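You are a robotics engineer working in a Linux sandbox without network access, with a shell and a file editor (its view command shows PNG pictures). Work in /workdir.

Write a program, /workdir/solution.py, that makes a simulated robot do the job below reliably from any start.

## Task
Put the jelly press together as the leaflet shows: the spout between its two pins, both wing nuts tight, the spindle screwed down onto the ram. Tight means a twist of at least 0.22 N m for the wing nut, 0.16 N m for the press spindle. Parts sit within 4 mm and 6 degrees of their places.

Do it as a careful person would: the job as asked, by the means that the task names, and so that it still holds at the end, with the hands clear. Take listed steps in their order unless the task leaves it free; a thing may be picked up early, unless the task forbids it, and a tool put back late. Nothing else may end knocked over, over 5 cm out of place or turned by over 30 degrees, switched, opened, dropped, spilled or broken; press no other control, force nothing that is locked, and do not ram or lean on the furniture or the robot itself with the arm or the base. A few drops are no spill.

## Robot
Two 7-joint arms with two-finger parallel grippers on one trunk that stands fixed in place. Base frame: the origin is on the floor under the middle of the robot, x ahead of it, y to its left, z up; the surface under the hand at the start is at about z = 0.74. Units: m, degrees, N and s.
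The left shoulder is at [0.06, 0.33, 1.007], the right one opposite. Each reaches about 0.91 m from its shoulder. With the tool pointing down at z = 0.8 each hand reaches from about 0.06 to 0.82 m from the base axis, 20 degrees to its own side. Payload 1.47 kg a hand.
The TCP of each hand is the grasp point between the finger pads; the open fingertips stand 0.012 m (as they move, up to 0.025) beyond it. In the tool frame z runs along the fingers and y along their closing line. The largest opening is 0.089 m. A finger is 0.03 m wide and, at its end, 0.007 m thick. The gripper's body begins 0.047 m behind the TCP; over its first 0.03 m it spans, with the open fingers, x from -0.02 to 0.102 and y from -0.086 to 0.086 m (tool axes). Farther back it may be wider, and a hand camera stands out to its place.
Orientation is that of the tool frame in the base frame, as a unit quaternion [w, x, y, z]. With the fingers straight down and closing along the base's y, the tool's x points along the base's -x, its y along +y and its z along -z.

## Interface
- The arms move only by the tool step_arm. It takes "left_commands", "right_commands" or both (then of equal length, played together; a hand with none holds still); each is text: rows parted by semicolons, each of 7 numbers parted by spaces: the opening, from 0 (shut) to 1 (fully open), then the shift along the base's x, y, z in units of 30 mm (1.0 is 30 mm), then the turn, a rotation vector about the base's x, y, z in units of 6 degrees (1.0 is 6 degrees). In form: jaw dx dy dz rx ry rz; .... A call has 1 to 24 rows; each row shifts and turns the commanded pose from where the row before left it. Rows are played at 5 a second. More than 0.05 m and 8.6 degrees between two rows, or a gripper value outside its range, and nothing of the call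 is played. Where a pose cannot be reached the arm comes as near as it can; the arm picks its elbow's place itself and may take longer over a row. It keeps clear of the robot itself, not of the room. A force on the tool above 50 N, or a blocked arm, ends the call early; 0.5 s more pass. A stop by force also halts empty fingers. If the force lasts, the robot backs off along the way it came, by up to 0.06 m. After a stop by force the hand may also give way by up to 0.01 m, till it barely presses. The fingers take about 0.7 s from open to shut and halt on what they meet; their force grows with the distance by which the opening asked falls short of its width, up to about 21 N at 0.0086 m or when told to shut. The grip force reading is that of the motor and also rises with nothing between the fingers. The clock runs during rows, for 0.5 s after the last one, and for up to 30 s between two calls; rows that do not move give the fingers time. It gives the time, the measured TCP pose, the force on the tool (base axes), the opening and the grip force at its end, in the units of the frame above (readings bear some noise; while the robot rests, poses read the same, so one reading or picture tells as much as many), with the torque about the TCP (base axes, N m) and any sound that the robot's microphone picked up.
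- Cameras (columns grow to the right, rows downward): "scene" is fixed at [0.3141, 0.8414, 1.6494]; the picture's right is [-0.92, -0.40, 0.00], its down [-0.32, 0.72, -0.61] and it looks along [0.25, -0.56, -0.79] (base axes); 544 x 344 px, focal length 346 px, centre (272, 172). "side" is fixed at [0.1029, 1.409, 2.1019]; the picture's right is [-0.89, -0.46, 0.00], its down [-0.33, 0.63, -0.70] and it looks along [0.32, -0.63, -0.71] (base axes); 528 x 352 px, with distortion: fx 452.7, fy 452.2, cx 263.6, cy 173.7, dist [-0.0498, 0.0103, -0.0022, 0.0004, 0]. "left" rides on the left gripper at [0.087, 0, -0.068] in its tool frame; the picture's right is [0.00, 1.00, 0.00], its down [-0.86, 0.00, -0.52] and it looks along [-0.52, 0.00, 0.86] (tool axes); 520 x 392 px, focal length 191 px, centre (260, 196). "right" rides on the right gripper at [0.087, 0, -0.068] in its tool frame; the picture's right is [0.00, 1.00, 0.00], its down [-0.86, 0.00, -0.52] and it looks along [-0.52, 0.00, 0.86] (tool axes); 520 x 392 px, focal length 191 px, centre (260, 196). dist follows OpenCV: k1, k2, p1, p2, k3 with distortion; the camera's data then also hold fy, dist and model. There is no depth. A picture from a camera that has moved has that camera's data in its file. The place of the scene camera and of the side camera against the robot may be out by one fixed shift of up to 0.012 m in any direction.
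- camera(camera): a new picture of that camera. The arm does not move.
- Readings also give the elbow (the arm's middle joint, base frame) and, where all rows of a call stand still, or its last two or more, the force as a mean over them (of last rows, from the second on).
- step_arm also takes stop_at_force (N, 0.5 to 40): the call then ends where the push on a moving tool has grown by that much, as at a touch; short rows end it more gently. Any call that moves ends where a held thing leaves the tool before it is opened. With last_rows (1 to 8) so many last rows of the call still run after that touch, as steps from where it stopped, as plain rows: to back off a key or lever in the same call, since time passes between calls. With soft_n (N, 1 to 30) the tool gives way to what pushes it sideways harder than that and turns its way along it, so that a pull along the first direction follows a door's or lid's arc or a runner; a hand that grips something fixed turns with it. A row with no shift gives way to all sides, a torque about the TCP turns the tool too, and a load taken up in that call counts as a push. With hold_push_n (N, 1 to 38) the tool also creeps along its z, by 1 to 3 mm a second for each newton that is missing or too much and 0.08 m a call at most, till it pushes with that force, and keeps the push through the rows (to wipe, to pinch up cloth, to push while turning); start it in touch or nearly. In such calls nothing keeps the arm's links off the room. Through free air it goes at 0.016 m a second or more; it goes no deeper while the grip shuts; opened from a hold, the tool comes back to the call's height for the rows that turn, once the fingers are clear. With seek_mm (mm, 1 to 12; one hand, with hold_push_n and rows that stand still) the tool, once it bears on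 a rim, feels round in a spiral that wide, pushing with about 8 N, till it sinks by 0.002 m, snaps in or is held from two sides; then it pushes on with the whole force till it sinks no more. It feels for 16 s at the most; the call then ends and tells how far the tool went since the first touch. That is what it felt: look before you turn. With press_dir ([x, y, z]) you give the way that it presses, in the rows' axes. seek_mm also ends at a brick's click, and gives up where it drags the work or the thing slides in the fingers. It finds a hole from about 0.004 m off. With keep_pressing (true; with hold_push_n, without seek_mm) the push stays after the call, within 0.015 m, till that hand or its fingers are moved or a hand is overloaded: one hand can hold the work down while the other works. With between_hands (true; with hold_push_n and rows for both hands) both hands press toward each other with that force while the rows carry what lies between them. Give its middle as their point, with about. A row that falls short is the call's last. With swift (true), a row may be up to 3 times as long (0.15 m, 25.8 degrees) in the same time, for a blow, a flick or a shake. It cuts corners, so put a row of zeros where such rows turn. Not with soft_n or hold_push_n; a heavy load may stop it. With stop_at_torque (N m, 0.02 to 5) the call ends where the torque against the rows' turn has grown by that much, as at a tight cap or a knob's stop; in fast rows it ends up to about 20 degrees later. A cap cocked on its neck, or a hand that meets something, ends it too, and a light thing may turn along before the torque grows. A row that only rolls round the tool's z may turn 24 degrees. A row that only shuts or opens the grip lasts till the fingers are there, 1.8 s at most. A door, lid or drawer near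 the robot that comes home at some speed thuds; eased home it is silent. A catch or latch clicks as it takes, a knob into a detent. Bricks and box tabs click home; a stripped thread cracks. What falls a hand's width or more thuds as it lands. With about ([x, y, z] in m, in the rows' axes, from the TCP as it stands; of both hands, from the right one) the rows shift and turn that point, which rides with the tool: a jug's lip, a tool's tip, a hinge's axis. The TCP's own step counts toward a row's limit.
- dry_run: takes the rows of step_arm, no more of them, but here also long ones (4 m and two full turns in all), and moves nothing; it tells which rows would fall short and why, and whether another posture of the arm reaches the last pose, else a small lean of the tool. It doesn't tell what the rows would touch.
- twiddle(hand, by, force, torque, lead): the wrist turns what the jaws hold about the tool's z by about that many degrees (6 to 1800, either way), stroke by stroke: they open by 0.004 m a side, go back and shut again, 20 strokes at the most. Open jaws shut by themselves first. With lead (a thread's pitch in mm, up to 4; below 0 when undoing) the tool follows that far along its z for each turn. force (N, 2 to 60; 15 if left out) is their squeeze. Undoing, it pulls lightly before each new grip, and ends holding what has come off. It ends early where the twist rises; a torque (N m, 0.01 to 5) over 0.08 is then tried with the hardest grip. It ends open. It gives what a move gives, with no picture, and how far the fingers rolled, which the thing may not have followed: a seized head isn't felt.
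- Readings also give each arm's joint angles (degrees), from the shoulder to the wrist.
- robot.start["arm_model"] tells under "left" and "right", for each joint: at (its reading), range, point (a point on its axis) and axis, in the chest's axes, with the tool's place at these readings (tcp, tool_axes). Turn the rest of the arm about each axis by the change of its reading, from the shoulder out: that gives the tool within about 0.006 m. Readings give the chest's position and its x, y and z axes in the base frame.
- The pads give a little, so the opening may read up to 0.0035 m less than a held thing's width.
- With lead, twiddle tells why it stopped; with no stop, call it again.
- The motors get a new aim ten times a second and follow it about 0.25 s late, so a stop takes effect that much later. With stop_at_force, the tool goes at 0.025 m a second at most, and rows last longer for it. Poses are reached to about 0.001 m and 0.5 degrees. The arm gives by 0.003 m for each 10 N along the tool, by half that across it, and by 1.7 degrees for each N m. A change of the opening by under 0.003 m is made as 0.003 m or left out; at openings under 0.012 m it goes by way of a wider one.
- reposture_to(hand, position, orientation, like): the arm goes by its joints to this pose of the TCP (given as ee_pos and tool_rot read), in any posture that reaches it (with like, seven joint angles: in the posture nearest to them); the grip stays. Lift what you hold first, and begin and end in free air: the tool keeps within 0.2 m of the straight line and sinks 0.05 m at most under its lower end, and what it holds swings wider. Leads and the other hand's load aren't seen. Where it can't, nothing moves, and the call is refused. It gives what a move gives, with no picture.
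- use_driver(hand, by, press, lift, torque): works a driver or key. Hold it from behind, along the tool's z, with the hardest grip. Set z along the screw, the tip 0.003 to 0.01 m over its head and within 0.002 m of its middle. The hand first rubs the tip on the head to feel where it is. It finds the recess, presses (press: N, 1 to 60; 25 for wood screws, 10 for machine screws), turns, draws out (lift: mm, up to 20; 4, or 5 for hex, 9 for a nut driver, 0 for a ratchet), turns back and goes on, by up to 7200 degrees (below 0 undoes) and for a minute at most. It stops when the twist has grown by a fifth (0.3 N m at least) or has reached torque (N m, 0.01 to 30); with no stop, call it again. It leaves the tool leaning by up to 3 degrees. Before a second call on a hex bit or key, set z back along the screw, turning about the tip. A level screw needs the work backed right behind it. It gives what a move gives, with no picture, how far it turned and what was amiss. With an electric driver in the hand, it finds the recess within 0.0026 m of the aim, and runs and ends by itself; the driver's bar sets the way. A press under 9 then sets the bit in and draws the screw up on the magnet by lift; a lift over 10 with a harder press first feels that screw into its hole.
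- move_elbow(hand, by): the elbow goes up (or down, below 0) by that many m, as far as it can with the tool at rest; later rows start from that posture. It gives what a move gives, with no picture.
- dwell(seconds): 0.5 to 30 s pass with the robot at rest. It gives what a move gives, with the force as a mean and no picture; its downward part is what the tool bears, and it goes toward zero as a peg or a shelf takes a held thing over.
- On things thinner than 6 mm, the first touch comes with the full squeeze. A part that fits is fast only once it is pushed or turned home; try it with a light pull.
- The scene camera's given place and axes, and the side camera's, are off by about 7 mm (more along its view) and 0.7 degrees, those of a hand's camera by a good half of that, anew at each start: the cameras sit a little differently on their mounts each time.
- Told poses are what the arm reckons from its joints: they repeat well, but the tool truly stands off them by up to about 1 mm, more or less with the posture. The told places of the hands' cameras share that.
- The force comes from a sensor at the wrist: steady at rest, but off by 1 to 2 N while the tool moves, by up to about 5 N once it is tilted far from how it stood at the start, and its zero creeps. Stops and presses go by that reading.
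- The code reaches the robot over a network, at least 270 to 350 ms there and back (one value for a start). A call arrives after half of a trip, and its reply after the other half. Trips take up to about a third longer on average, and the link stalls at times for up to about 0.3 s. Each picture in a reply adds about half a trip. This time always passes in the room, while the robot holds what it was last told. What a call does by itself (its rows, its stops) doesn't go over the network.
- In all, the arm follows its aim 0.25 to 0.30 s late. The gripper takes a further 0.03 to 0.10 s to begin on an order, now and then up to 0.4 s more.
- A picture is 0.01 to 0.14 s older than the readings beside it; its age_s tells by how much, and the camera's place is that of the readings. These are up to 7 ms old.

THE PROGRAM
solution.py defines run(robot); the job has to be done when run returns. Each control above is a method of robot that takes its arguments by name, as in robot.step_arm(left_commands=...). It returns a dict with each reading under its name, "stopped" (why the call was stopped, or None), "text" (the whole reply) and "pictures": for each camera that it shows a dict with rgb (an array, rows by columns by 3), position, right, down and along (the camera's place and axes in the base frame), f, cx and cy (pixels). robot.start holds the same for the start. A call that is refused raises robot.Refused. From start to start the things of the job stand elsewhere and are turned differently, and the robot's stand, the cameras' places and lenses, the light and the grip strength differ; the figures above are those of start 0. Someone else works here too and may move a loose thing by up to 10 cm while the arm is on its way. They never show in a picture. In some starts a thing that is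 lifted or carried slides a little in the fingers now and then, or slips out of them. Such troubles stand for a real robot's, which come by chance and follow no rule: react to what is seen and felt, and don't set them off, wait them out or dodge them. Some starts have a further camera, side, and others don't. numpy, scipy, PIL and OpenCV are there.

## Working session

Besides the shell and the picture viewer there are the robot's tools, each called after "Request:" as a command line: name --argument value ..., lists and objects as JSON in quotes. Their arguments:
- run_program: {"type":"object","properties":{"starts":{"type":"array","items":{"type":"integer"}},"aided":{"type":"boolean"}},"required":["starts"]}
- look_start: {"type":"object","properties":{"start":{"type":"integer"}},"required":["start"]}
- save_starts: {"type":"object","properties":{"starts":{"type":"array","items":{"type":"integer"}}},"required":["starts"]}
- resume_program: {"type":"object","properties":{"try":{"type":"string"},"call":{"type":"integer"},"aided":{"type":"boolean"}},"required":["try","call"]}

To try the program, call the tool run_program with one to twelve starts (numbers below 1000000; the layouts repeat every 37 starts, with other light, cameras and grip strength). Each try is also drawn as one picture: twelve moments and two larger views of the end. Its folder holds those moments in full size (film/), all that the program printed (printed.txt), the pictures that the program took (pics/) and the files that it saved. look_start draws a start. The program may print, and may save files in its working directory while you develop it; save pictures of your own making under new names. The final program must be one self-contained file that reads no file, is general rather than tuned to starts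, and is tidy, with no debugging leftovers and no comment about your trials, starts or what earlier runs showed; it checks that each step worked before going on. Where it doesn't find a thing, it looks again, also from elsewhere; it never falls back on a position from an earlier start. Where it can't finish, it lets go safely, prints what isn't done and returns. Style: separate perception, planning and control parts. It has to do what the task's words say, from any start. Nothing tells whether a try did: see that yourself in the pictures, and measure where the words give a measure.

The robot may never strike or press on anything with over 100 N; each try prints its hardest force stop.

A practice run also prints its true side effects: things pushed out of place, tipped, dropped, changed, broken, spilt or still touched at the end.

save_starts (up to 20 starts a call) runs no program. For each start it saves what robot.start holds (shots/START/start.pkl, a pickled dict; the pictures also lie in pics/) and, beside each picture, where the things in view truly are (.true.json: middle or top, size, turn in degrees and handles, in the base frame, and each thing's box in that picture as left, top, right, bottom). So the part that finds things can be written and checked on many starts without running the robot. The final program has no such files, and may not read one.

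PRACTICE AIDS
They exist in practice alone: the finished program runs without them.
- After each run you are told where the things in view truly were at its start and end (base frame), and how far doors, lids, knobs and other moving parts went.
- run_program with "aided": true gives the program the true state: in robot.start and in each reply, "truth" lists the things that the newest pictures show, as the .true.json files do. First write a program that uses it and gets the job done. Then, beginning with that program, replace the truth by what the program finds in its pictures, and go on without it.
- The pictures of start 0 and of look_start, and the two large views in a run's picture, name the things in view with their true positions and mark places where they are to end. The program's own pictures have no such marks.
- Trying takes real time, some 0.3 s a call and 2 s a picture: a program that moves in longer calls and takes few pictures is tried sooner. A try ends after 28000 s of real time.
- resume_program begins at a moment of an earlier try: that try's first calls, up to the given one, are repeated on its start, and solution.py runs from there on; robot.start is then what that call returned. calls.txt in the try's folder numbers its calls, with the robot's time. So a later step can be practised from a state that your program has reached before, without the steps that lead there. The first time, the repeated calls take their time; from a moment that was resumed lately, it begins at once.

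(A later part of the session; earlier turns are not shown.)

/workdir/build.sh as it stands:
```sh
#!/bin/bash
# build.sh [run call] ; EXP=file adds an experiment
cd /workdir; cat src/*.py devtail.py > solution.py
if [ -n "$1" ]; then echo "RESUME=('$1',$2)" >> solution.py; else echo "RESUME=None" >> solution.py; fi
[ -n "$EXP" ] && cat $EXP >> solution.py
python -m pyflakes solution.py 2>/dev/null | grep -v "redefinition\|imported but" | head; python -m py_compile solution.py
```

View /workdir/v/a.png

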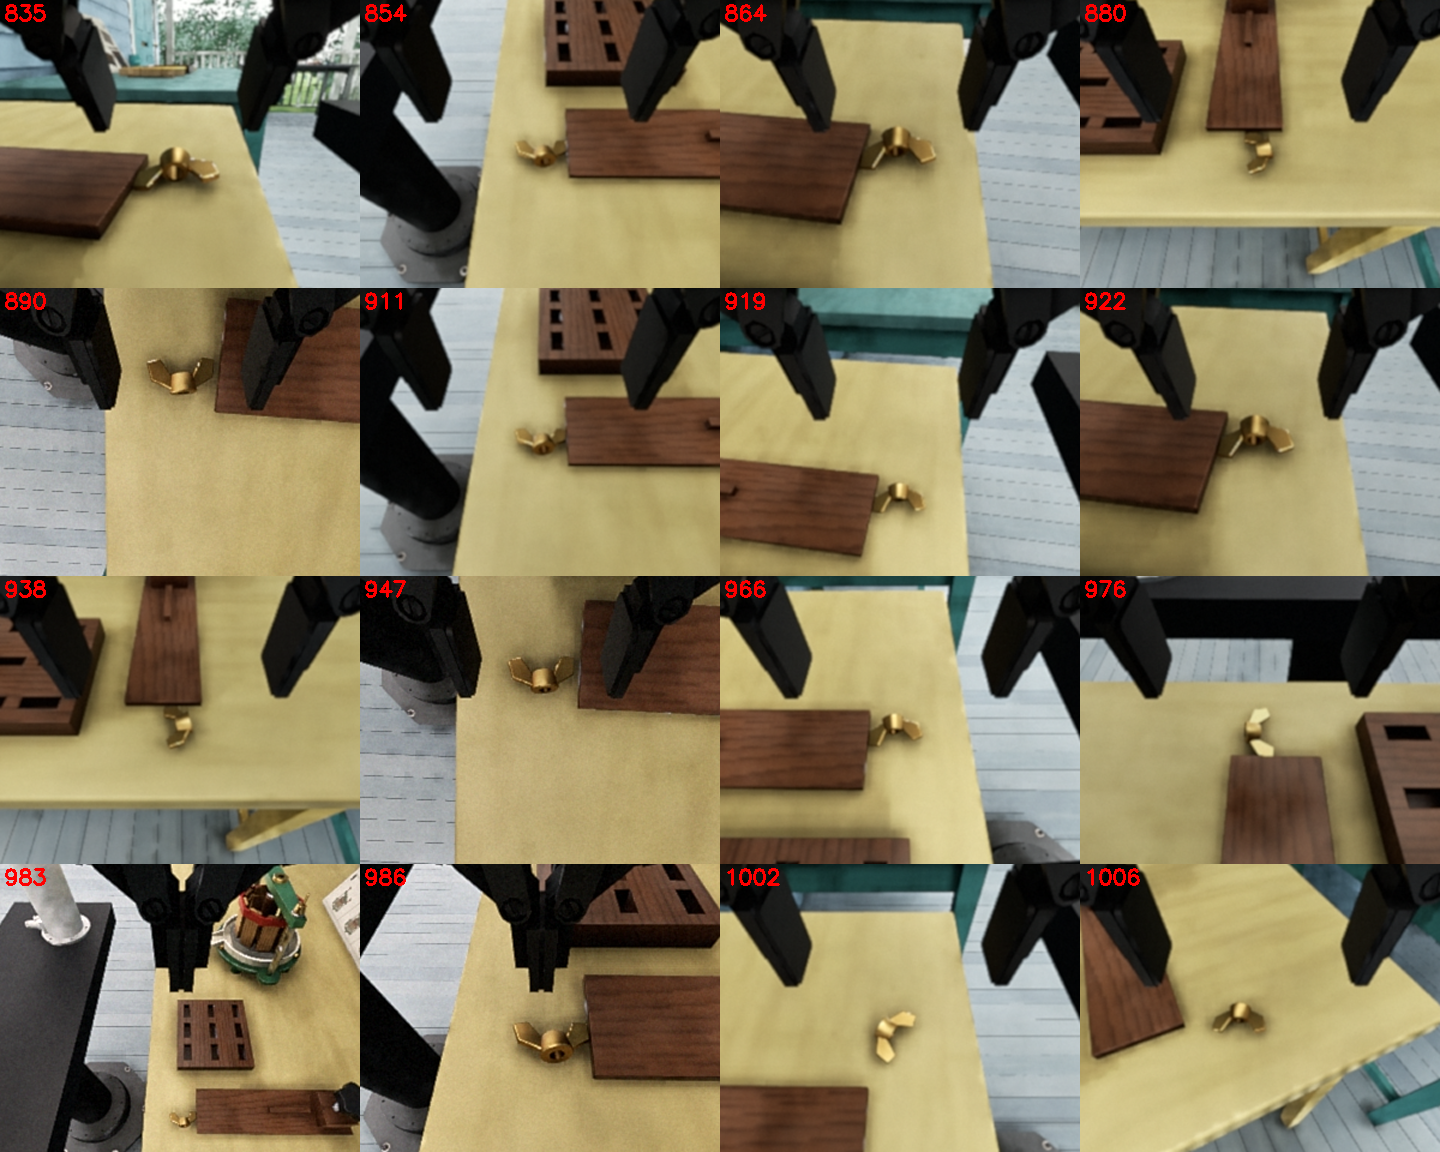

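```bash
cd /workdir && ./build.sh
```

```text
(no output)
```

Request:
run_program --starts '[597,593,595,596,598,601,608,616,625,628]'

```text
start 597: the program ran to its end; ended at 2603 s after 1063 calls; force stops 0; side effects: none; picture: runs/079_start597/film.png
truly, at the start (base frame, m): jelly press stand middle [0.565, 0.25, 0.835], turned -87.0 degrees; juice pan middle [0.435, 0.605, 0.75], turned 12.0 degrees; socket ring middle [0.656, 0.484, 0.749], turned -86.0 degrees; oak stave middle [0.333, 0.143, 0.787], turned 83.0 degrees; oak stave middle [0.333, 0.03, 0.787], turned -86.0 degrees; oak stave middle [0.334, 0.091, 0.787], turned -90.0 degrees; oak stave middle [0.37, -0.234, 0.787], turned -29.0 degrees; oak stave middle [0.336, -0.127, 0.787], turned 173.0 degrees; oak stave middle [0.716, 0.155, 0.787], turned 168.0 degrees; oak stave middle [0.544, -0.298, 0.787], turned -98.0 degrees; oak stave middle [0.389, 0.113, 0.787], turned -137.0 degrees; oak stave middle [0.732, 0.317, 0.787], turned 89.0 degrees; basket hoop middle [0.652, 0.02, 0.748], turned -3.0 degrees; wooden ram middle [0.814, 0.627, 0.788], turned -61.0 degrees; press yoke middle [0.382, 0.297, 0.751], turned -91.0 degrees; thick washer middle [0.501, -0.15, 0.758], turned -90.0 degrees
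truly, at the end (base frame, m): jelly press stand middle [0.565, 0.25, 0.835], turned -87.0 degrees; juice pan middle [0.552, 0.25, 0.782], turned -87.0 degrees; socket ring middle [0.564, 0.251, 0.785], turned 73.0 degrees; oak stave middle [0.597, 0.204, 0.827], turned -147.0 degrees; oak stave middle [0.526, 0.212, 0.827], turned -47.0 degrees; oak stave middle [0.522, 0.284, 0.827], turned -127.0 degrees; oak stave middle [0.62, 0.234, 0.827], turned 73.0 degrees; oak stave middle [0.618, 0.272, 0.827], turned 113.0 degrees; oak stave middle [0.554, 0.305, 0.827], turned -166.0 degrees; oak stave middle [0.511, 0.247, 0.827], turned 93.0 degrees; oak stave middle [0.559, 0.195, 0.827], turned 173.0 degrees; oak stave middle [0.592, 0.3, 0.827], turned -27.0 degrees; basket hoop middle [0.564, 0.249, 0.865], turned 113.0 degrees; wooden ram middle [0.566, 0.251, 0.842], turned 122.0 degrees; press yoke middle [0.565, 0.249, 0.911], turned 93.0 degrees; thick washer middle [0.559, 0.361, 0.918], turned -176.0 degrees
Setback: the ram does not look seated
Setback: the nut was not gripped well
Setback: the nut was not gripped well
Setback: the nut was not gripped well
The press is put together.

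start 593: the program ran to its end; ended at 2433 s after 1000 calls; force stops 0; side effects: none; picture: runs/079_start593/film.png
truly, at the start (base frame, m): jelly press stand middle [0.665, 0.3, 0.835], turned -90.0 degrees; juice pan middle [0.519, 0.651, 0.75], turned -150.0 degrees; socket ring middle [0.76, 0.533, 0.749], turned -82.0 degrees; oak stave middle [0.438, -0.04, 0.787], turned 76.0 degrees; oak stave middle [0.515, 0.175, 0.787], turned 36.0 degrees; oak stave middle [0.806, 0.26, 0.787], turned 75.0 degrees; oak stave middle [0.485, -0.197, 0.787], turned -150.0 degrees; oak stave middle [0.602, 0.144, 0.787], turned -3.0 degrees; oak stave middle [0.681, 0.008, 0.787], turned 157.0 degrees; oak stave middle [0.432, 0.146, 0.787], turned 61.0 degrees; oak stave middle [0.702, -0.036, 0.787], turned 158.0 degrees; oak stave middle [0.683, 0.133, 0.787], turned -175.0 degrees; basket hoop middle [0.815, 0.052, 0.748], turned -95.0 degrees; wooden ram middle [0.749, 0.697, 0.788], turned -39.0 degrees; press yoke middle [0.462, 0.316, 0.751], turned -88.0 degrees; thick washer middle [0.601, -0.1, 0.758], turned -90.0 degrees
truly, at the end (base frame, m): jelly press stand middle [0.665, 0.3, 0.835], turned -90.0 degrees; juice pan middle [0.651, 0.301, 0.782], turned -90.0 degrees; socket ring middle [0.664, 0.302, 0.785], turned 70.0 degrees; oak stave middle [0.695, 0.253, 0.827], turned -149.0 degrees; oak stave middle [0.657, 0.246, 0.827], turned -9.0 degrees; oak stave middle [0.719, 0.283, 0.827], turned 70.0 degrees; oak stave middle [0.624, 0.337, 0.827], turned -129.0 degrees; oak stave middle [0.656, 0.356, 0.827], turned 10.0 degrees; oak stave middle [0.624, 0.265, 0.827], turned -50.0 degrees; oak stave middle [0.694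, 0.35, 0.827], turned 150.0 degrees; oak stave middle [0.61, 0.301, 0.827], turned -90.0 degrees; oak stave middle [0.719, 0.32, 0.827], turned -70.0 degrees; basket hoop middle [0.667, 0.3, 0.865], turned -170.0 degrees; wooden ram middle [0.667, 0.301, 0.842], turned 141.0 degrees; press yoke middle [0.666, 0.3, 0.911], turned 90.0 degrees; thick washer middle [0.665, 0.189, 0.918], turned 177.0 degrees
The press is put together.

start 595: the program ran to its end; ended at 2770 s after 1138 calls; force stops 0; side effects: none; picture: runs/079_start595/film.png
truly, at the start (base frame, m): jelly press stand middle [0.601, 0.251, 0.835], turned -6.0 degrees; juice pan middle [0.471, 0.534, 0.75], turned -87.0 degrees; socket ring middle [0.692, 0.496, 0.749], turned -81.0 degrees; oak stave middle [0.392, 0.03, 0.795], turned -91.0 degrees; oak stave middle [0.563, -0.073, 0.787], turned -1.0 degrees; oak stave middle [0.539, 0.09, 0.787], turned 40.0 degrees; oak stave middle [0.428, 0.266, 0.787], turned -99.0 degrees; oak stave middle [0.361, -0.194, 0.787], turned -106.0 degrees; oak stave middle [0.446, 0.092, 0.787], turned -75.0 degrees; oak stave middle [0.454, -0.283, 0.787], turned 151.0 degrees; oak stave middle [0.349, 0.087, 0.787], turned -63.0 degrees; oak stave middle [0.556, 0.027, 0.787], turned 85.0 degrees; basket hoop middle [0.684, 0.015, 0.748], turned -102.0 degrees; wooden ram middle [0.735, 0.732, 0.788], turned 106.0 degrees; press yoke middle [0.374, 0.256, 0.751], turned -84.0 degrees; thick washer middle [0.533, -0.152, 0.758], turned -92.0 degrees
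truly, at the end (base frame, m): jelly press stand middle [0.601, 0.251, 0.835], turned -6.0 degrees; juice pan middle [0.6, 0.236, 0.782], turned -7.0 degrees; socket ring middle [0.603, 0.249, 0.785], turned -167.0 degrees; oak stave middle [0.562, 0.212, 0.827], turned -47.0 degrees; oak stave middle [0.633, 0.204, 0.827], turned -147.0 degrees; oak stave middle [0.656, 0.235, 0.827], turned 73.0 degrees; oak stave middle [0.589, 0.305, 0.827], turned 13.0 degrees; oak stave middle [0.627, 0.301, 0.827], turned -27.0 degrees; oak stave middle [0.557, 0.285, 0.827], turned -127.0 degrees; oak stave middle [0.596, 0.195, 0.827], turned -7.0 degrees; oak stave middle [0.546, 0.247, 0.827], turned 93.0 degrees; oak stave middle [0.654, 0.273, 0.827], turned -67.0 degrees; basket hoop middle [0.601, 0.253, 0.865], turned 33.0 degrees; wooden ram middle [0.603, 0.251, 0.842], turned 79.0 degrees; press yoke middle [0.601, 0.251, 0.911], turned 174.0 degrees; thick washer middle [0.49, 0.262, 0.918], turned -99.0 degrees
Setback: the stave slipped out of the fingers
Setback: the hoop does not rest on the staves' shoulders
Setback: the hoop was not gripped well
Setback: the yoke slipped out of the fingers
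Setback: the left arm did not arrive (fell short)
The press is put together.

start 596: the program ran to its end; ended at 2383 s after 984 calls; force stops 0; side effects: none; picture: runs/079_start596/film.png
truly, at the start (base frame, m): jelly press stand middle [0.567, 0.142, 0.835], turned -91.0 degrees; juice pan middle [0.496, 0.621, 0.75], turned -85.0 degrees; socket ring middle [0.588, 0.416, 0.749], turned -162.0 degrees; oak stave middle [0.428, 0.03, 0.787], turned 121.0 degrees; oak stave middle [0.54, -0.058, 0.787], turned -124.0 degrees; oak stave middle [0.72, 0.011, 0.787], turned 151.0 degrees; oak stave middle [0.381, 0.034, 0.787], turned -91.0 degrees; oak stave middle [0.542, -0.177, 0.787], turned 172.0 degrees; oak stave middle [0.7, -0.256, 0.787], turned 161.0 degrees; oak stave middle [0.468, -0.346, 0.787], turned -127.0 degrees; oak stave middle [0.534, -0.37, 0.787], turned -93.0 degrees; oak stave middle [0.51, -0.015, 0.787], turned 175.0 degrees; basket hoop middle [0.653, -0.099, 0.748], turned -98.0 degrees; wooden ram middle [0.8, 0.534, 0.788], turned 60.0 degrees; press yoke middle [0.391, 0.224, 0.751], turned -104.0 degrees; thick washer middle [0.501, -0.25, 0.758], turned -90.0 degrees
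truly, at the end (base frame, m): jelly press stand middle [0.567, 0.142, 0.835], turned -92.0 degrees; juice pan middle [0.553, 0.142, 0.782], turned -91.0 degrees; socket ring middle [0.569, 0.143, 0.785], turned -12.0 degrees; oak stave middle [0.56, 0.196, 0.827], turned -172.0 degrees; oak stave middle [0.595, 0.092, 0.827], turned 28.0 degrees; oak stave middle [0.62, 0.12, 0.827], turned -112.0 degrees; oak stave middle [0.598, 0.189, 0.827], turned -32.0 degrees; oak stave middle [0.527, 0.179, 0.827], turned 48.0 degrees; oak stave middle [0.524, 0.106, 0.827], turned -51.0 degrees; oak stave middle [0.512, 0.143, 0.827], turned -91.0 degrees; oak stave middle [0.622, 0.159, 0.827], turned -72.0 degrees; oak stave middle [0.557, 0.087, 0.827], turned -11.0 degrees; basket hoop middle [0.57, 0.14, 0.865], turned -132.0 degrees; wooden ram middle [0.569, 0.141, 0.842], turned -122.0 degrees; press yoke middle [0.567, 0.142, 0.911], turned 89.0 degrees; thick washer middle [0.571, 0.253, 0.918], turned -178.0 degrees
The press is put together.

start 598: the program ran to its end; ended at 2335 s after 976 calls; force stops 0; side effects: none; picture: runs/079_start598/film.png
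truly, at the start (base frame, m): jelly press stand middle [0.615, 0.25, 0.835], turned -90.0 degrees; juice pan middle [0.46, 0.546, 0.75], turned -141.0 degrees; socket ring middle [0.713, 0.478, 0.749], turned -86.0 degrees; oak stave middle [0.604, -0.001, 0.787], turned -142.0 degrees; oak stave middle [0.38, -0.053, 0.787], turned 96.0 degrees; oak stave middle [0.756, 0.268, 0.787], turned 94.0 degrees; oak stave middle [0.581, 0.053, 0.787], turned 4.0 degrees; oak stave middle [0.444, -0.07, 0.787], turned -175.0 degrees; oak stave middle [0.474, 0.244, 0.787], turned 94.0 degrees; oak stave middle [0.382, 0.062, 0.755], turned 104.0 degrees; oak stave middle [0.575, -0.23, 0.787], turned 0.0 degrees; oak stave middle [0.526, -0.291, 0.787], turned 122.0 degrees; basket hoop middle [0.723, 0.006, 0.748], turned -20.0 degrees; wooden ram middle [0.682, 0.696, 0.788], turned 57.0 degrees; press yoke middle [0.423, 0.247, 0.751], turned -93.0 degrees; thick washer middle [0.551, -0.14, 0.758], turned -90.0 degrees
truly, at the end (base frame, m): jelly press stand middle [0.615, 0.25, 0.835], turned -90.0 degrees; juice pan middle [0.602, 0.249, 0.782], turned -90.0 degrees; socket ring middle [0.617, 0.247, 0.785], turned -170.0 degrees; oak stave middle [0.644, 0.201, 0.827], turned -150.0 degrees; oak stave middle [0.574, 0.286, 0.827], turned 50.0 degrees; oak stave middle [0.573, 0.213, 0.827], turned 130.0 degrees; oak stave middle [0.607, 0.194, 0.827], turned -10.0 degrees; oak stave middle [0.645, 0.298, 0.827], turned 150.0 degrees; oak stave middle [0.607, 0.304, 0.827], turned -170.0 degrees; oak stave middle [0.561, 0.249, 0.827], turned 90.0 degrees; oak stave middle [0.669, 0.268, 0.827], turned -69.0 degrees; oak stave middle [0.669, 0.23, 0.827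], turned -110.0 degrees; basket hoop middle [0.617, 0.248, 0.865], turned -170.0 degrees; wooden ram middle [0.617, 0.25, 0.842], turned -3.0 degrees; press yoke middle [0.615, 0.25, 0.911], turned 90.0 degrees; thick washer middle [0.615, 0.137, 0.918], turned -177.0 degrees
The press is put together.

start 601: the program ran to its end; ended at 2607 s after 1088 calls; force stops 0; side effects: none; picture: runs/079_start601/film.png
truly, at the start (base frame, m): jelly press stand middle [0.597, 0.175, 0.835], turned -95.0 degrees; juice pan middle [0.467, 0.481, 0.75], turned 66.0 degrees; socket ring middle [0.75, 0.463, 0.749], turned 74.0 degrees; oak stave middle [0.577, -0.15, 0.787], turned 82.0 degrees; oak stave middle [0.402, 0.031, 0.787], turned 154.0 degrees; oak stave middle [0.564, -0.005, 0.787], turned 1.0 degrees; oak stave middle [0.724, -0.242, 0.787], turned -13.0 degrees; oak stave middle [0.499, -0.193, 0.787], turned 178.0 degrees; oak stave middle [0.56, -0.34, 0.787], turned 142.0 degrees; oak stave middle [0.497, -0.368, 0.787], turned 148.0 degrees; oak stave middle [0.438, -0.345, 0.787], turned -177.0 degrees; oak stave middle [0.747, 0.037, 0.787], turned -66.0 degrees; basket hoop middle [0.673, -0.085, 0.748], turned -176.0 degrees; wooden ram middle [0.818, 0.64, 0.788], turned 51.0 degrees; press yoke middle [0.41, 0.187, 0.751], turned 104.0 degrees; thick washer middle [0.551, -0.25, 0.758], turned -90.0 degrees
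truly, at the end (base frame, m): jelly press stand middle [0.597, 0.175, 0.835], turned -95.0 degrees; juice pan middle [0.583, 0.177, 0.782], turned -94.0 degrees; socket ring middle [0.6, 0.177, 0.785], turned -54.0 degrees; oak stave middle [0.622, 0.125, 0.827], turned -154.0 degrees; oak stave middle [0.592, 0.231, 0.827], turned -174.0 degrees; oak stave middle [0.584, 0.121, 0.827], turned -14.0 degrees; oak stave middle [0.552, 0.143, 0.827], turned 126.0 degrees; oak stave middle [0.63, 0.221, 0.827], turned 146.0 degrees; oak stave middle [0.652, 0.19, 0.827], turned 106.0 degrees; oak stave middle [0.649, 0.153, 0.827], turned 66.0 degrees; oak stave middle [0.542, 0.18, 0.827], turned -94.0 degrees; oak stave middle [0.558, 0.214, 0.827], turned -134.0 degrees; basket hoop middle [0.6, 0.174, 0.865], turned -135.0 degrees; wooden ram middle [0.598, 0.175, 0.842], turned -53.0 degrees; press yoke middle [0.598, 0.174, 0.911], turned -95.0 degrees; thick washer middle [0.608, 0.287, 0.918], turned 177.0 degrees
Setback: the pan was not gripped well
The press is put together.

start 608: the program ran to its end; ended at 2900 s after 1165 calls; force stops 0; side effects: none; picture: runs/079_start608/film.png
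truly, at the start (base frame, m): jelly press stand middle [0.665, 0.15, 0.835], turned -90.0 degrees; juice pan middle [0.529, 0.422, 0.75], turned 1.0 degrees; socket ring middle [0.756, 0.421, 0.749], turned 3.0 degrees; oak stave middle [0.445, -0.084, 0.787], turned -98.0 degrees; oak stave middle [0.604, -0.013, 0.787], turned 7.0 degrees; oak stave middle [0.62, -0.384, 0.787], turned 77.0 degrees; oak stave middle [0.437, -0.134, 0.787], turned -57.0 degrees; oak stave middle [0.531, 0.042, 0.787], turned 94.0 degrees; oak stave middle [0.817, 0.056, 0.787], turned -70.0 degrees; oak stave middle [0.43, 0.101, 0.787], turned -152.0 degrees; oak stave middle [0.814, -0.183, 0.787], turned 94.0 degrees; oak stave middle [0.43, -0.22, 0.787], turned 45.0 degrees; basket hoop middle [0.72, -0.09, 0.748], turned -95.0 degrees; wooden ram middle [0.795, 0.632, 0.788], turned -164.0 degrees; press yoke middle [0.485, 0.15, 0.751], turned -90.0 degrees; thick washer middle [0.591, -0.246, 0.758], turned -81.0 degrees
truly, at the end (base frame, m): jelly press stand middle [0.665, 0.15, 0.835], turned -90.0 degrees; juice pan middle [0.65, 0.151, 0.782], turned -90.0 degrees; socket ring middle [0.667, 0.151, 0.785], turned -90.0 degrees; oak stave middle [0.693, 0.102, 0.827], turned 30.0 degrees; oak stave middle [0.655, 0.096, 0.827], turned -10.0 degrees; oak stave middle [0.718, 0.17, 0.827], turned 109.0 degrees; oak stave middle [0.622, 0.187, 0.827], turned -130.0 degrees; oak stave middle [0.656, 0.206, 0.827], turned -170.0 degrees; oak stave middle [0.609, 0.152, 0.827], turned -90.0 degrees; oak stave middle [0.694, 0.2, 0.827], turned -30.0 degrees; oak stave middle [0.717, 0.131, 0.827], turned 70.0 degrees; oak stave middle [0.622, 0.115, 0.827], turned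 130.0 degrees; basket hoop middle [0.667, 0.152, 0.865], turned -50.0 degrees; wooden ram middle [0.665, 0.151, 0.842], turned 116.0 degrees; press yoke middle [0.665, 0.15, 0.911], turned 90.0 degrees; wing nut middle [0.602, 0.419, 0.751], turned 75.0 degrees
Setback: the ram slipped out of the fingers
Setback: the washer slipped out of the fingers
Setback: the washer slipped out of the fingers
Setback: the washer slipped out of the fingers
Setback: the nut slipped out of the fingers
Setback: there is no way to move the nut
Setback: there is no way to move the nut
Setback: there is no way to move the nut
Setback: there is no way to move the nut
Setback: there is no way to move the nut
Setback: there is no way to move the nut
Setback: there is no way to move the nut
Setback: there is no way to move the nut
Setback: there is no way to move the nut
Setback: there is no way to move the nut
Stopped: the next part can't be got into its place
Not done: nut, spindle

start 616: the program ran to its end; ended at 3290 s after 1313 calls; force stops 0; side effects: none; picture: runs/079_start616/film.png
truly, at the start (base frame, m): jelly press stand middle [0.565, 0.25, 0.835], turned -90.0 degrees; juice pan middle [0.435, 0.557, 0.75], turned -88.0 degrees; socket ring middle [0.684, 0.488, 0.749], turned -77.0 degrees; oak stave middle [0.423, 0.103, 0.787], turned -36.0 degrees; oak stave middle [0.332, -0.067, 0.787], turned 166.0 degrees; oak stave middle [0.714, 0.195, 0.787], turned -89.0 degrees; oak stave middle [0.538, 0.084, 0.787], turned 11.0 degrees; oak stave middle [0.339, -0.017, 0.787], turned 80.0 degrees; oak stave middle [0.539, 0.03, 0.787], turned -8.0 degrees; oak stave middle [0.435, 0.219, 0.787], turned -72.0 degrees; oak stave middle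 [0.7, -0.204, 0.787], turned 37.0 degrees; oak stave middle [0.628, -0.279, 0.787], turned -117.0 degrees; basket hoop middle [0.663, 0.01, 0.748], turned -16.0 degrees; wooden ram middle [0.755, 0.656, 0.788], turned 60.0 degrees; press yoke middle [0.377, 0.27, 0.751], turned -94.0 degrees; thick washer middle [0.501, -0.15, 0.758], turned -90.0 degrees
truly, at the end (base frame, m): jelly press stand middle [0.565, 0.25, 0.835], turned -90.0 degrees; juice pan middle [0.55, 0.25, 0.782], turned -89.0 degrees; socket ring middle [0.568, 0.25, 0.785], turned -89.0 degrees; oak stave middle [0.522, 0.286, 0.827], turned -129.0 degrees; oak stave middle [0.618, 0.27, 0.827], turned 110.0 degrees; oak stave middle [0.593, 0.299, 0.827], turned -30.0 degrees; oak stave middle [0.557, 0.194, 0.827], turned -9.0 degrees; oak stave middle [0.523, 0.214, 0.827], turned 131.0 degrees; oak stave middle [0.594, 0.201, 0.827], turned 31.0 degrees; oak stave middle [0.555, 0.305, 0.827], turned 11.0 degrees; oak stave middle [0.619, 0.231, 0.827], turned 71.0 degrees; oak stave middle [0.509, 0.249, 0.827], turned 90.0 degrees; basket hoop middle [0.565, 0.251, 0.865], turned 31.0 degrees; wooden ram middle [0.565, 0.249, 0.842], turned 81.0 degrees; press yoke middle [0.565, 0.251, 0.911], turned 89.0 degrees; thick washer middle [0.564, 0.138, 0.918], turned -177.0 degrees
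Setback: the hoop does not rest on the staves' shoulders
Setback: the hoop was not gripped well
Setback: the hoop was not gripped well
Setback: the hoop was not gripped well
Setback: the hoop was not gripped well
Setback: the nut was not gripped well
Setback: the nut was not gripped well
Setback: the nut was not gripped well
Setback: the nut was not gripped well
Setback: the nut was not gripped well
The press is put together.

start 625: the program ran to its end; ended at 2740 s after 1147 calls; force stops 0; side effects: none; picture: runs/079_start625/film.png
truly, at the start (base frame, m): jelly press stand middle [0.572, 0.138, 0.835], turned 91.0 degrees; juice pan middle [0.43, 0.435, 0.75], turned -89.0 degrees; socket ring middle [0.641, 0.422, 0.749], turned -87.0 degrees; oak stave middle [0.429, 0.155, 0.787], turned 58.0 degrees; oak stave middle [0.495, -0.116, 0.755], turned -61.0 degrees; oak stave middle [0.356, 0.04, 0.787], turned 101.0 degrees; oak stave middle [0.371, 0.22, 0.787], turned 104.0 degrees; oak stave middle [0.578, -0.332, 0.787], turned 84.0 degrees; oak stave middle [0.696, -0.246, 0.787], turned -13.0 degrees; oak stave middle [0.276, -0.173, 0.787], turned 3.0 degrees; oak stave middle [0.365, -0.33, 0.787], turned 25.0 degrees; oak stave middle [0.429, 0.062, 0.787], turned 155.0 degrees; basket hoop middle [0.576, -0.091, 0.748], turned -83.0 degrees; wooden ram middle [0.579, 0.652, 0.788], turned -149.0 degrees; press yoke middle [0.308, 0.137, 0.751], turned 89.0 degrees; thick washer middle [0.451, -0.25, 0.758], turned -90.0 degrees
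truly, at the end (base frame, m): jelly press stand middle [0.572, 0.138, 0.835], turned 91.0 degrees; juice pan middle [0.587, 0.139, 0.782], turned 90.0 degrees; socket ring middle [0.574, 0.138, 0.785], turned -110.0 degrees; oak stave middle [0.583, 0.194, 0.827], turned 170.0 degrees; oak stave middle [0.628, 0.138, 0.827], turned -90.0 degrees; oak stave middle [0.544, 0.09, 0.827], turned 150.0 degrees; oak stave middle [0.544, 0.187, 0.827], turned -150.0 degrees; oak stave middle [0.52, 0.159, 0.827], turned -110.0 degrees; oak stave middle [0.615, 0.175, 0.827], turned 130.0 degrees; oak stave middle [0.615, 0.103, 0.827], turned -130.0 degrees; oak stave middle [0.519, 0.12, 0.827], turned 110.0 degrees; oak stave middle [0.582, 0.084, 0.827], turned 9.0 degrees; basket hoop middle [0.571, 0.138, 0.865], turned 90.0 degrees; wooden ram middle [0.573, 0.138, 0.842], turned -149.0 degrees; press yoke middle [0.572, 0.138, 0.911], turned 91.0 degrees; thick washer middle [0.57, 0.25, 0.918], turned -146.0 degrees
Setback: the pan does not go in
Setback: the ring slipped out of the fingers
The press is put together.

start 628: the program ran to its end; ended at 2686 s after 1090 calls; force stops 0; side effects: none; picture: runs/079_start628/film.png
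truly, at the start (base frame, m): jelly press stand middle [0.598, 0.09, 0.835], turned -98.0 degrees; juice pan middle [0.53, 0.469, 0.75], turned -4.0 degrees; socket ring middle [0.726, 0.358, 0.749], turned -80.0 degrees; oak stave middle [0.395, -0.232, 0.787], turned 16.0 degrees; oak stave middle [0.605, -0.194, 0.746], turned 41.0 degrees; oak stave middle [0.397, -0.092, 0.787], turned 82.0 degrees; oak stave middle [0.607, -0.393, 0.787], turned -144.0 degrees; oak stave middle [0.761, -0.393, 0.787], turned 32.0 degrees; oak stave middle [0.418, -0.018, 0.787], turned 120.0 degrees; oak stave middle [0.462, -0.404, 0.787], turned -47.0 degrees; oak stave middle [0.39, -0.181, 0.787], turned 56.0 degrees; oak stave middle [0.535, -0.196, 0.795], turned -90.0 degrees; basket hoop middle [0.69, -0.157, 0.748], turned -90.0 degrees; wooden ram middle [0.777, 0.541, 0.788], turned 161.0 degrees; press yoke middle [0.439, 0.17, 0.751], turned -90.0 degrees; thick washer middle [0.551, -0.3, 0.758], turned -90.0 degrees
truly, at the end (base frame, m): jelly press stand middle [0.598, 0.09, 0.835], turned -98.0 degrees; juice pan middle [0.585, 0.092, 0.782], turned -98.0 degrees; socket ring middle [0.6, 0.088, 0.785], turned -178.0 degrees; oak stave middle [0.563, 0.132, 0.827], turned -138.0 degrees; oak stave middle [0.544, 0.098, 0.827], turned -98.0 degrees; oak stave middle [0.582, 0.037, 0.827], turned -18.0 degrees; oak stave middle [0.552, 0.06, 0.827], turned -58.0 degrees; oak stave middle [0.65, 0.064, 0.827], turned -118.0 degrees; oak stave middle [0.598, 0.146, 0.827], turned -178.0 degrees; oak stave middle [0.655, 0.101, 0.827], turned 102.0 degrees; oak stave middle [0.635, 0.134, 0.827], turned 142.0 degrees; oak stave middle [0.62, 0.038, 0.827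], turned 22.0 degrees; basket hoop middle [0.599, 0.092, 0.865], turned 22.0 degrees; wooden ram middle [0.601, 0.091, 0.842], turned 93.0 degrees; press yoke middle [0.598, 0.091, 0.911], turned 82.0 degrees; thick washer middle [0.583, -0.02, 0.918], turned 25.0 degrees
Setback: the washer does not look seated
The press is put together.
```

```bash
cd /workdir; grep -E "TAKE|LOST|TIGHT|PUSH|found|no route|CHECKPOINT" runs/079_start608/log.txt | awk 'f||/TAKE.* nut/{f=1;print}' | cut -c1-230 | head -50
```

```text
[797 163s] TAKE right nut [ 0.541 -0.255  0.759] tilt 0 lean 0 width 0.003 opening 0.025
[819 164s] CHECKPOINT ['nut']
[819 164s] TAKE left nut [0.51  0.06  0.751] tilt 0 lean 0 width 0.003 opening 0.025
[848 164s] CHECKPOINT ['nut']
[930 165s] TIGHT nut True -0.184
[930 165s] CHECKPOINT ['nut']
[930 171s] TAKE right nut [ 0.457 -0.291  0.749] tilt 138 lean 0 width 0.045 opening 0.067
[965 173s] found nut [((0.61), ([ 0.536, -0.391,  0.747]), 100)]
[965 173s] CHECKPOINT ['nut']
[965 175s] TAKE right nut [ 0.536 -0.391  0.747] tilt 100 lean 10 width 0.045 opening 0.067
[1007 189s] found nut [((0.36), ([0.593, 0.333, 0.753]), 11), ((0.26), ([0.657, 0.237, 0.784]), 44)]
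[1007 189s] CHECKPOINT ['nut']
[1007 191s] TAKE left nut [0.593 0.333 0.753] tilt 11 lean 11 width 0.045 opening 0.067
[1044 193s] found nut [((0.62), ([0.583, 0.357, 0.751]), 0)]
[1044 193s] CHECKPOINT ['nut']
[1046 193s] TAKE left nut [0.583 0.357 0.751] tilt 0 lean 0 width 0.003 opening 0.025
[1062 193s] LOST the nut slipped out of the fingers
[1062 193s] CHECKPOINT ['nut']
[1077 196s] found nut [((0.54), ([0.601, 0.419, 0.751]), 178), ((0.0), ([0.583, 0.357, 0.751]), 0)]
[1079 199s] LOST there is no way to move the nut
[1079 199s] CHECKPOINT ['nut']
[1096 201s] found nut [((0.56), ([0.601, 0.419, 0.751]), 180)]
[1096 204s] LOST there is no way to move the nut
[1096 204s] CHECKPOINT ['nut']
[1104 205s] found nut [((0.55), ([0.601, 0.419, 0.751]), 179)]
[1104 208s] LOST there is no way to move the nut
[1104 208s] CHECKPOINT ['nut']
[1112 210s] found nut [((0.53), ([0.601, 0.419, 0.751]), 180)]
[1112 213s] LOST there is no way to move the nut
[1112 213s] CHECKPOINT ['nut']
[1120 214s] found nut [((0.55), ([0.601, 0.419, 0.751]), 180)]
[1120 217s] LOST there is no way to move the nut
[1120 217s] CHECKPOINT ['nut']
[1128 219s] found nut [((0.56), ([0.601, 0.419, 0.751]), 179)]
[1128 222s] LOST there is no way to move the nut
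[1128 222s] CHECKPOINT ['nut']
[1136 224s] found nut [((0.54), ([0.601, 0.419, 0.751]), 179)]
[1136 227s] LOST there is no way to move the nut
[1136 227s] CHECKPOINT ['nut']
[1144 228s] found nut [((0.55), ([0.601, 0.419, 0.751]), 180)]
[1144 232s] LOST there is no way to move the nut
[1144 232s] CHECKPOINT ['nut']
[1152 233s] found nut [((0.55), ([0.601, 0.419, 0.751]), 179)]
[1152 237s] LOST there is no way to move the nut
[1152 237s] CHECKPOINT ['nut']
[1160 238s] found nut [((0.54), ([0.601, 0.419, 0.751]), 179)]
[1160 242s] LOST there is no way to move the nut
[1160 242s] CHECKPOINT ['nut']
```

```bash
cd /workdir && for r in 597 616; do echo == $r; grep -E "TAKE|LOST|PUSH|found|recheck board|CHECKPOINT" runs/079_start$r/log.txt | awk 'f||/TAKE.* nut/{f=1;print}' | cut -c1-200 | head -42; done
```

```text
== 597
[573 132s] TAKE left nut [ 0.448 -0.15   0.759] tilt 0 lean 0 width 0.003 opening 0.025
[604 133s] CHECKPOINT ['nut']
[682 133s] CHECKPOINT ['nut']
[682 137s] TAKE right nut [ 0.348 -0.161  0.747] tilt 101 lean 27 width 0.045 opening 0.067
[696 138s] LOST the nut was not gripped well
[696 138s] CHECKPOINT ['nut']
[707 151s] found nut [((0.42), ([ 0.353, -0.16 ,  0.748]), 99), ((0.22), ([ 0.435, -0.037,  0.763]), 32)]
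[707 155s] TAKE left nut [ 0.353 -0.16   0.748] tilt 99 lean 35 width 0.045 opening 0.067
[724 155s] LOST the nut was not gripped well
[724 155s] CHECKPOINT ['nut']
[743 157s]    recheck board 0.190 0.420 [10.     1.265  0.   ]
[743 170s] found nut [((0.42), ([ 0.358, -0.16 ,  0.748]), 94), ((0.23), ([ 0.436, -0.041,  0.767]), 27)]
[743 175s] TAKE right nut [ 0.358 -0.16   0.748] tilt 94 lean 20 width 0.045 opening 0.067
[755 175s] LOST the nut was not gripped well
[755 175s] CHECKPOINT ['nut']
[764 189s] found nut [((0.41), ([ 0.363, -0.159,  0.748]), 94), ((0.13), ([ 0.305, -0.251,  0.75 ]), 29)]
[764 195s] PUSH right nut [ 0.363 -0.159  0.748] [ 0.011 -0.125  0.   ]
[783 207s] found nut [((0.38), ([ 0.37 , -0.27 ,  0.748]), 96), ((0.12), ([ 0.283, -0.315,  0.754]), 146)]
[783 207s] CHECKPOINT ['nut']
[783 211s] TAKE right nut [ 0.37  -0.27   0.748] tilt 96 lean 10 width 0.045 opening 0.067
[824 218s] found spindle [((0.06), ([0.495, 0.004, 0.785]), 87)]
[824 231s] found nut [((0.44), ([ 0.624, -0.013,  0.752]), 7), ((0.25), ([0.494, 0.052, 0.764]), 138)]
[824 231s] CHECKPOINT ['nut']
[826 231s] TAKE left nut [ 0.624 -0.013  0.752] tilt 7 lean 7 width 0.003 opening 0.025
[851 232s] CHECKPOINT ['nut']
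[933 232s] CHECKPOINT ['spindle']
[979 235s]    recheck board 0.200 0.480 [10.413  2.976  0.   ]
[979 237s] found spindle [((0.49), ([ 0.609, -0.146,  0.791]), 0)]
[979 237s] TAKE left spindle [ 0.609 -0.146  0.791] tilt 0 lean 10 width 0.050 opening 0.072
[1008 240s] CHECKPOINT ['spindle']
== 616
[769 173s] TAKE left nut [ 0.405 -0.146  0.755] tilt 100 lean 35 width 0.045 opening 0.067
[821 174s] found nut [((0.77), ([ 0.6  , -0.005,  0.751]), 0)]
[821 174s] CHECKPOINT ['nut']
[823 175s] TAKE left nut [ 0.6   -0.005  0.751] tilt 0 lean 0 width 0.003 opening 0.025
[851 175s] CHECKPOINT ['nut']
[940 176s] CHECKPOINT ['nut']
[940 181s] TAKE left nut [ 0.337 -0.146  0.748] tilt 97 lean 10 width 0.045 opening 0.067
[952 181s] LOST the nut was not gripped well
[952 181s] CHECKPOINT ['nut']
[971 183s] found nut [((0.68), ([ 0.339, -0.144,  0.748]), 100)]
[971 188s] TAKE left nut [ 0.339 -0.144  0.748] tilt 100 lean 20 width 0.045 opening 0.067
[988 188s] LOST the nut was not gripped well
[988 188s] CHECKPOINT ['nut']
[1007 189s] found nut [((0.69), ([ 0.342, -0.14 ,  0.747]), 101)]
[1007 194s] TAKE right nut [ 0.342 -0.14   0.747] tilt 101 lean 35 width 0.045 opening 0.067
[1019 195s] LOST the nut was not gripped well
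[1019 195s] CHECKPOINT ['nut']
[1029 196s] found nut [((0.7), ([ 0.345, -0.138,  0.748]), 96)]
[1029 201s] TAKE right nut [ 0.345 -0.138  0.748] tilt 96 lean 45 width 0.045 opening 0.067
[1041 202s] LOST the nut was not gripped well
[1041 202s] CHECKPOINT ['nut']
[1050 203s] found nut [((0.73), ([ 0.346, -0.136,  0.748]), 98)]
[1050 209s] TAKE left nut [ 0.346 -0.136  0.748] tilt 98 lean 10 width 0.045 opening 0.067
[1065 209s] LOST the nut was not gripped well
[1065 209s] CHECKPOINT ['nut']
[1084 211s] found nut [((0.73), ([ 0.348, -0.131,  0.748]), 97)]
[1084 215s] TAKE right nut [ 0.348 -0.131  0.748] tilt 97 lean 55 width 0.045 opening 0.067
[1129 218s] found nut [((0.73), ([0.599, 0.009, 0.751]), 0)]
[1129 218s] CHECKPOINT ['nut']
[1131 218s] TAKE left nut [0.599 0.009 0.751] tilt 0 lean 0 width 0.003 opening 0.025
[1156 219s] CHECKPOINT ['nut']
[1234 219s] CHECKPOINT ['spindle']
[1234 219s] TAKE left spindle [ 0.59  -0.15   0.788] tilt 0 lean 10 width 0.050 opening 0.072
[1260 222s] CHECKPOINT ['spindle']
```

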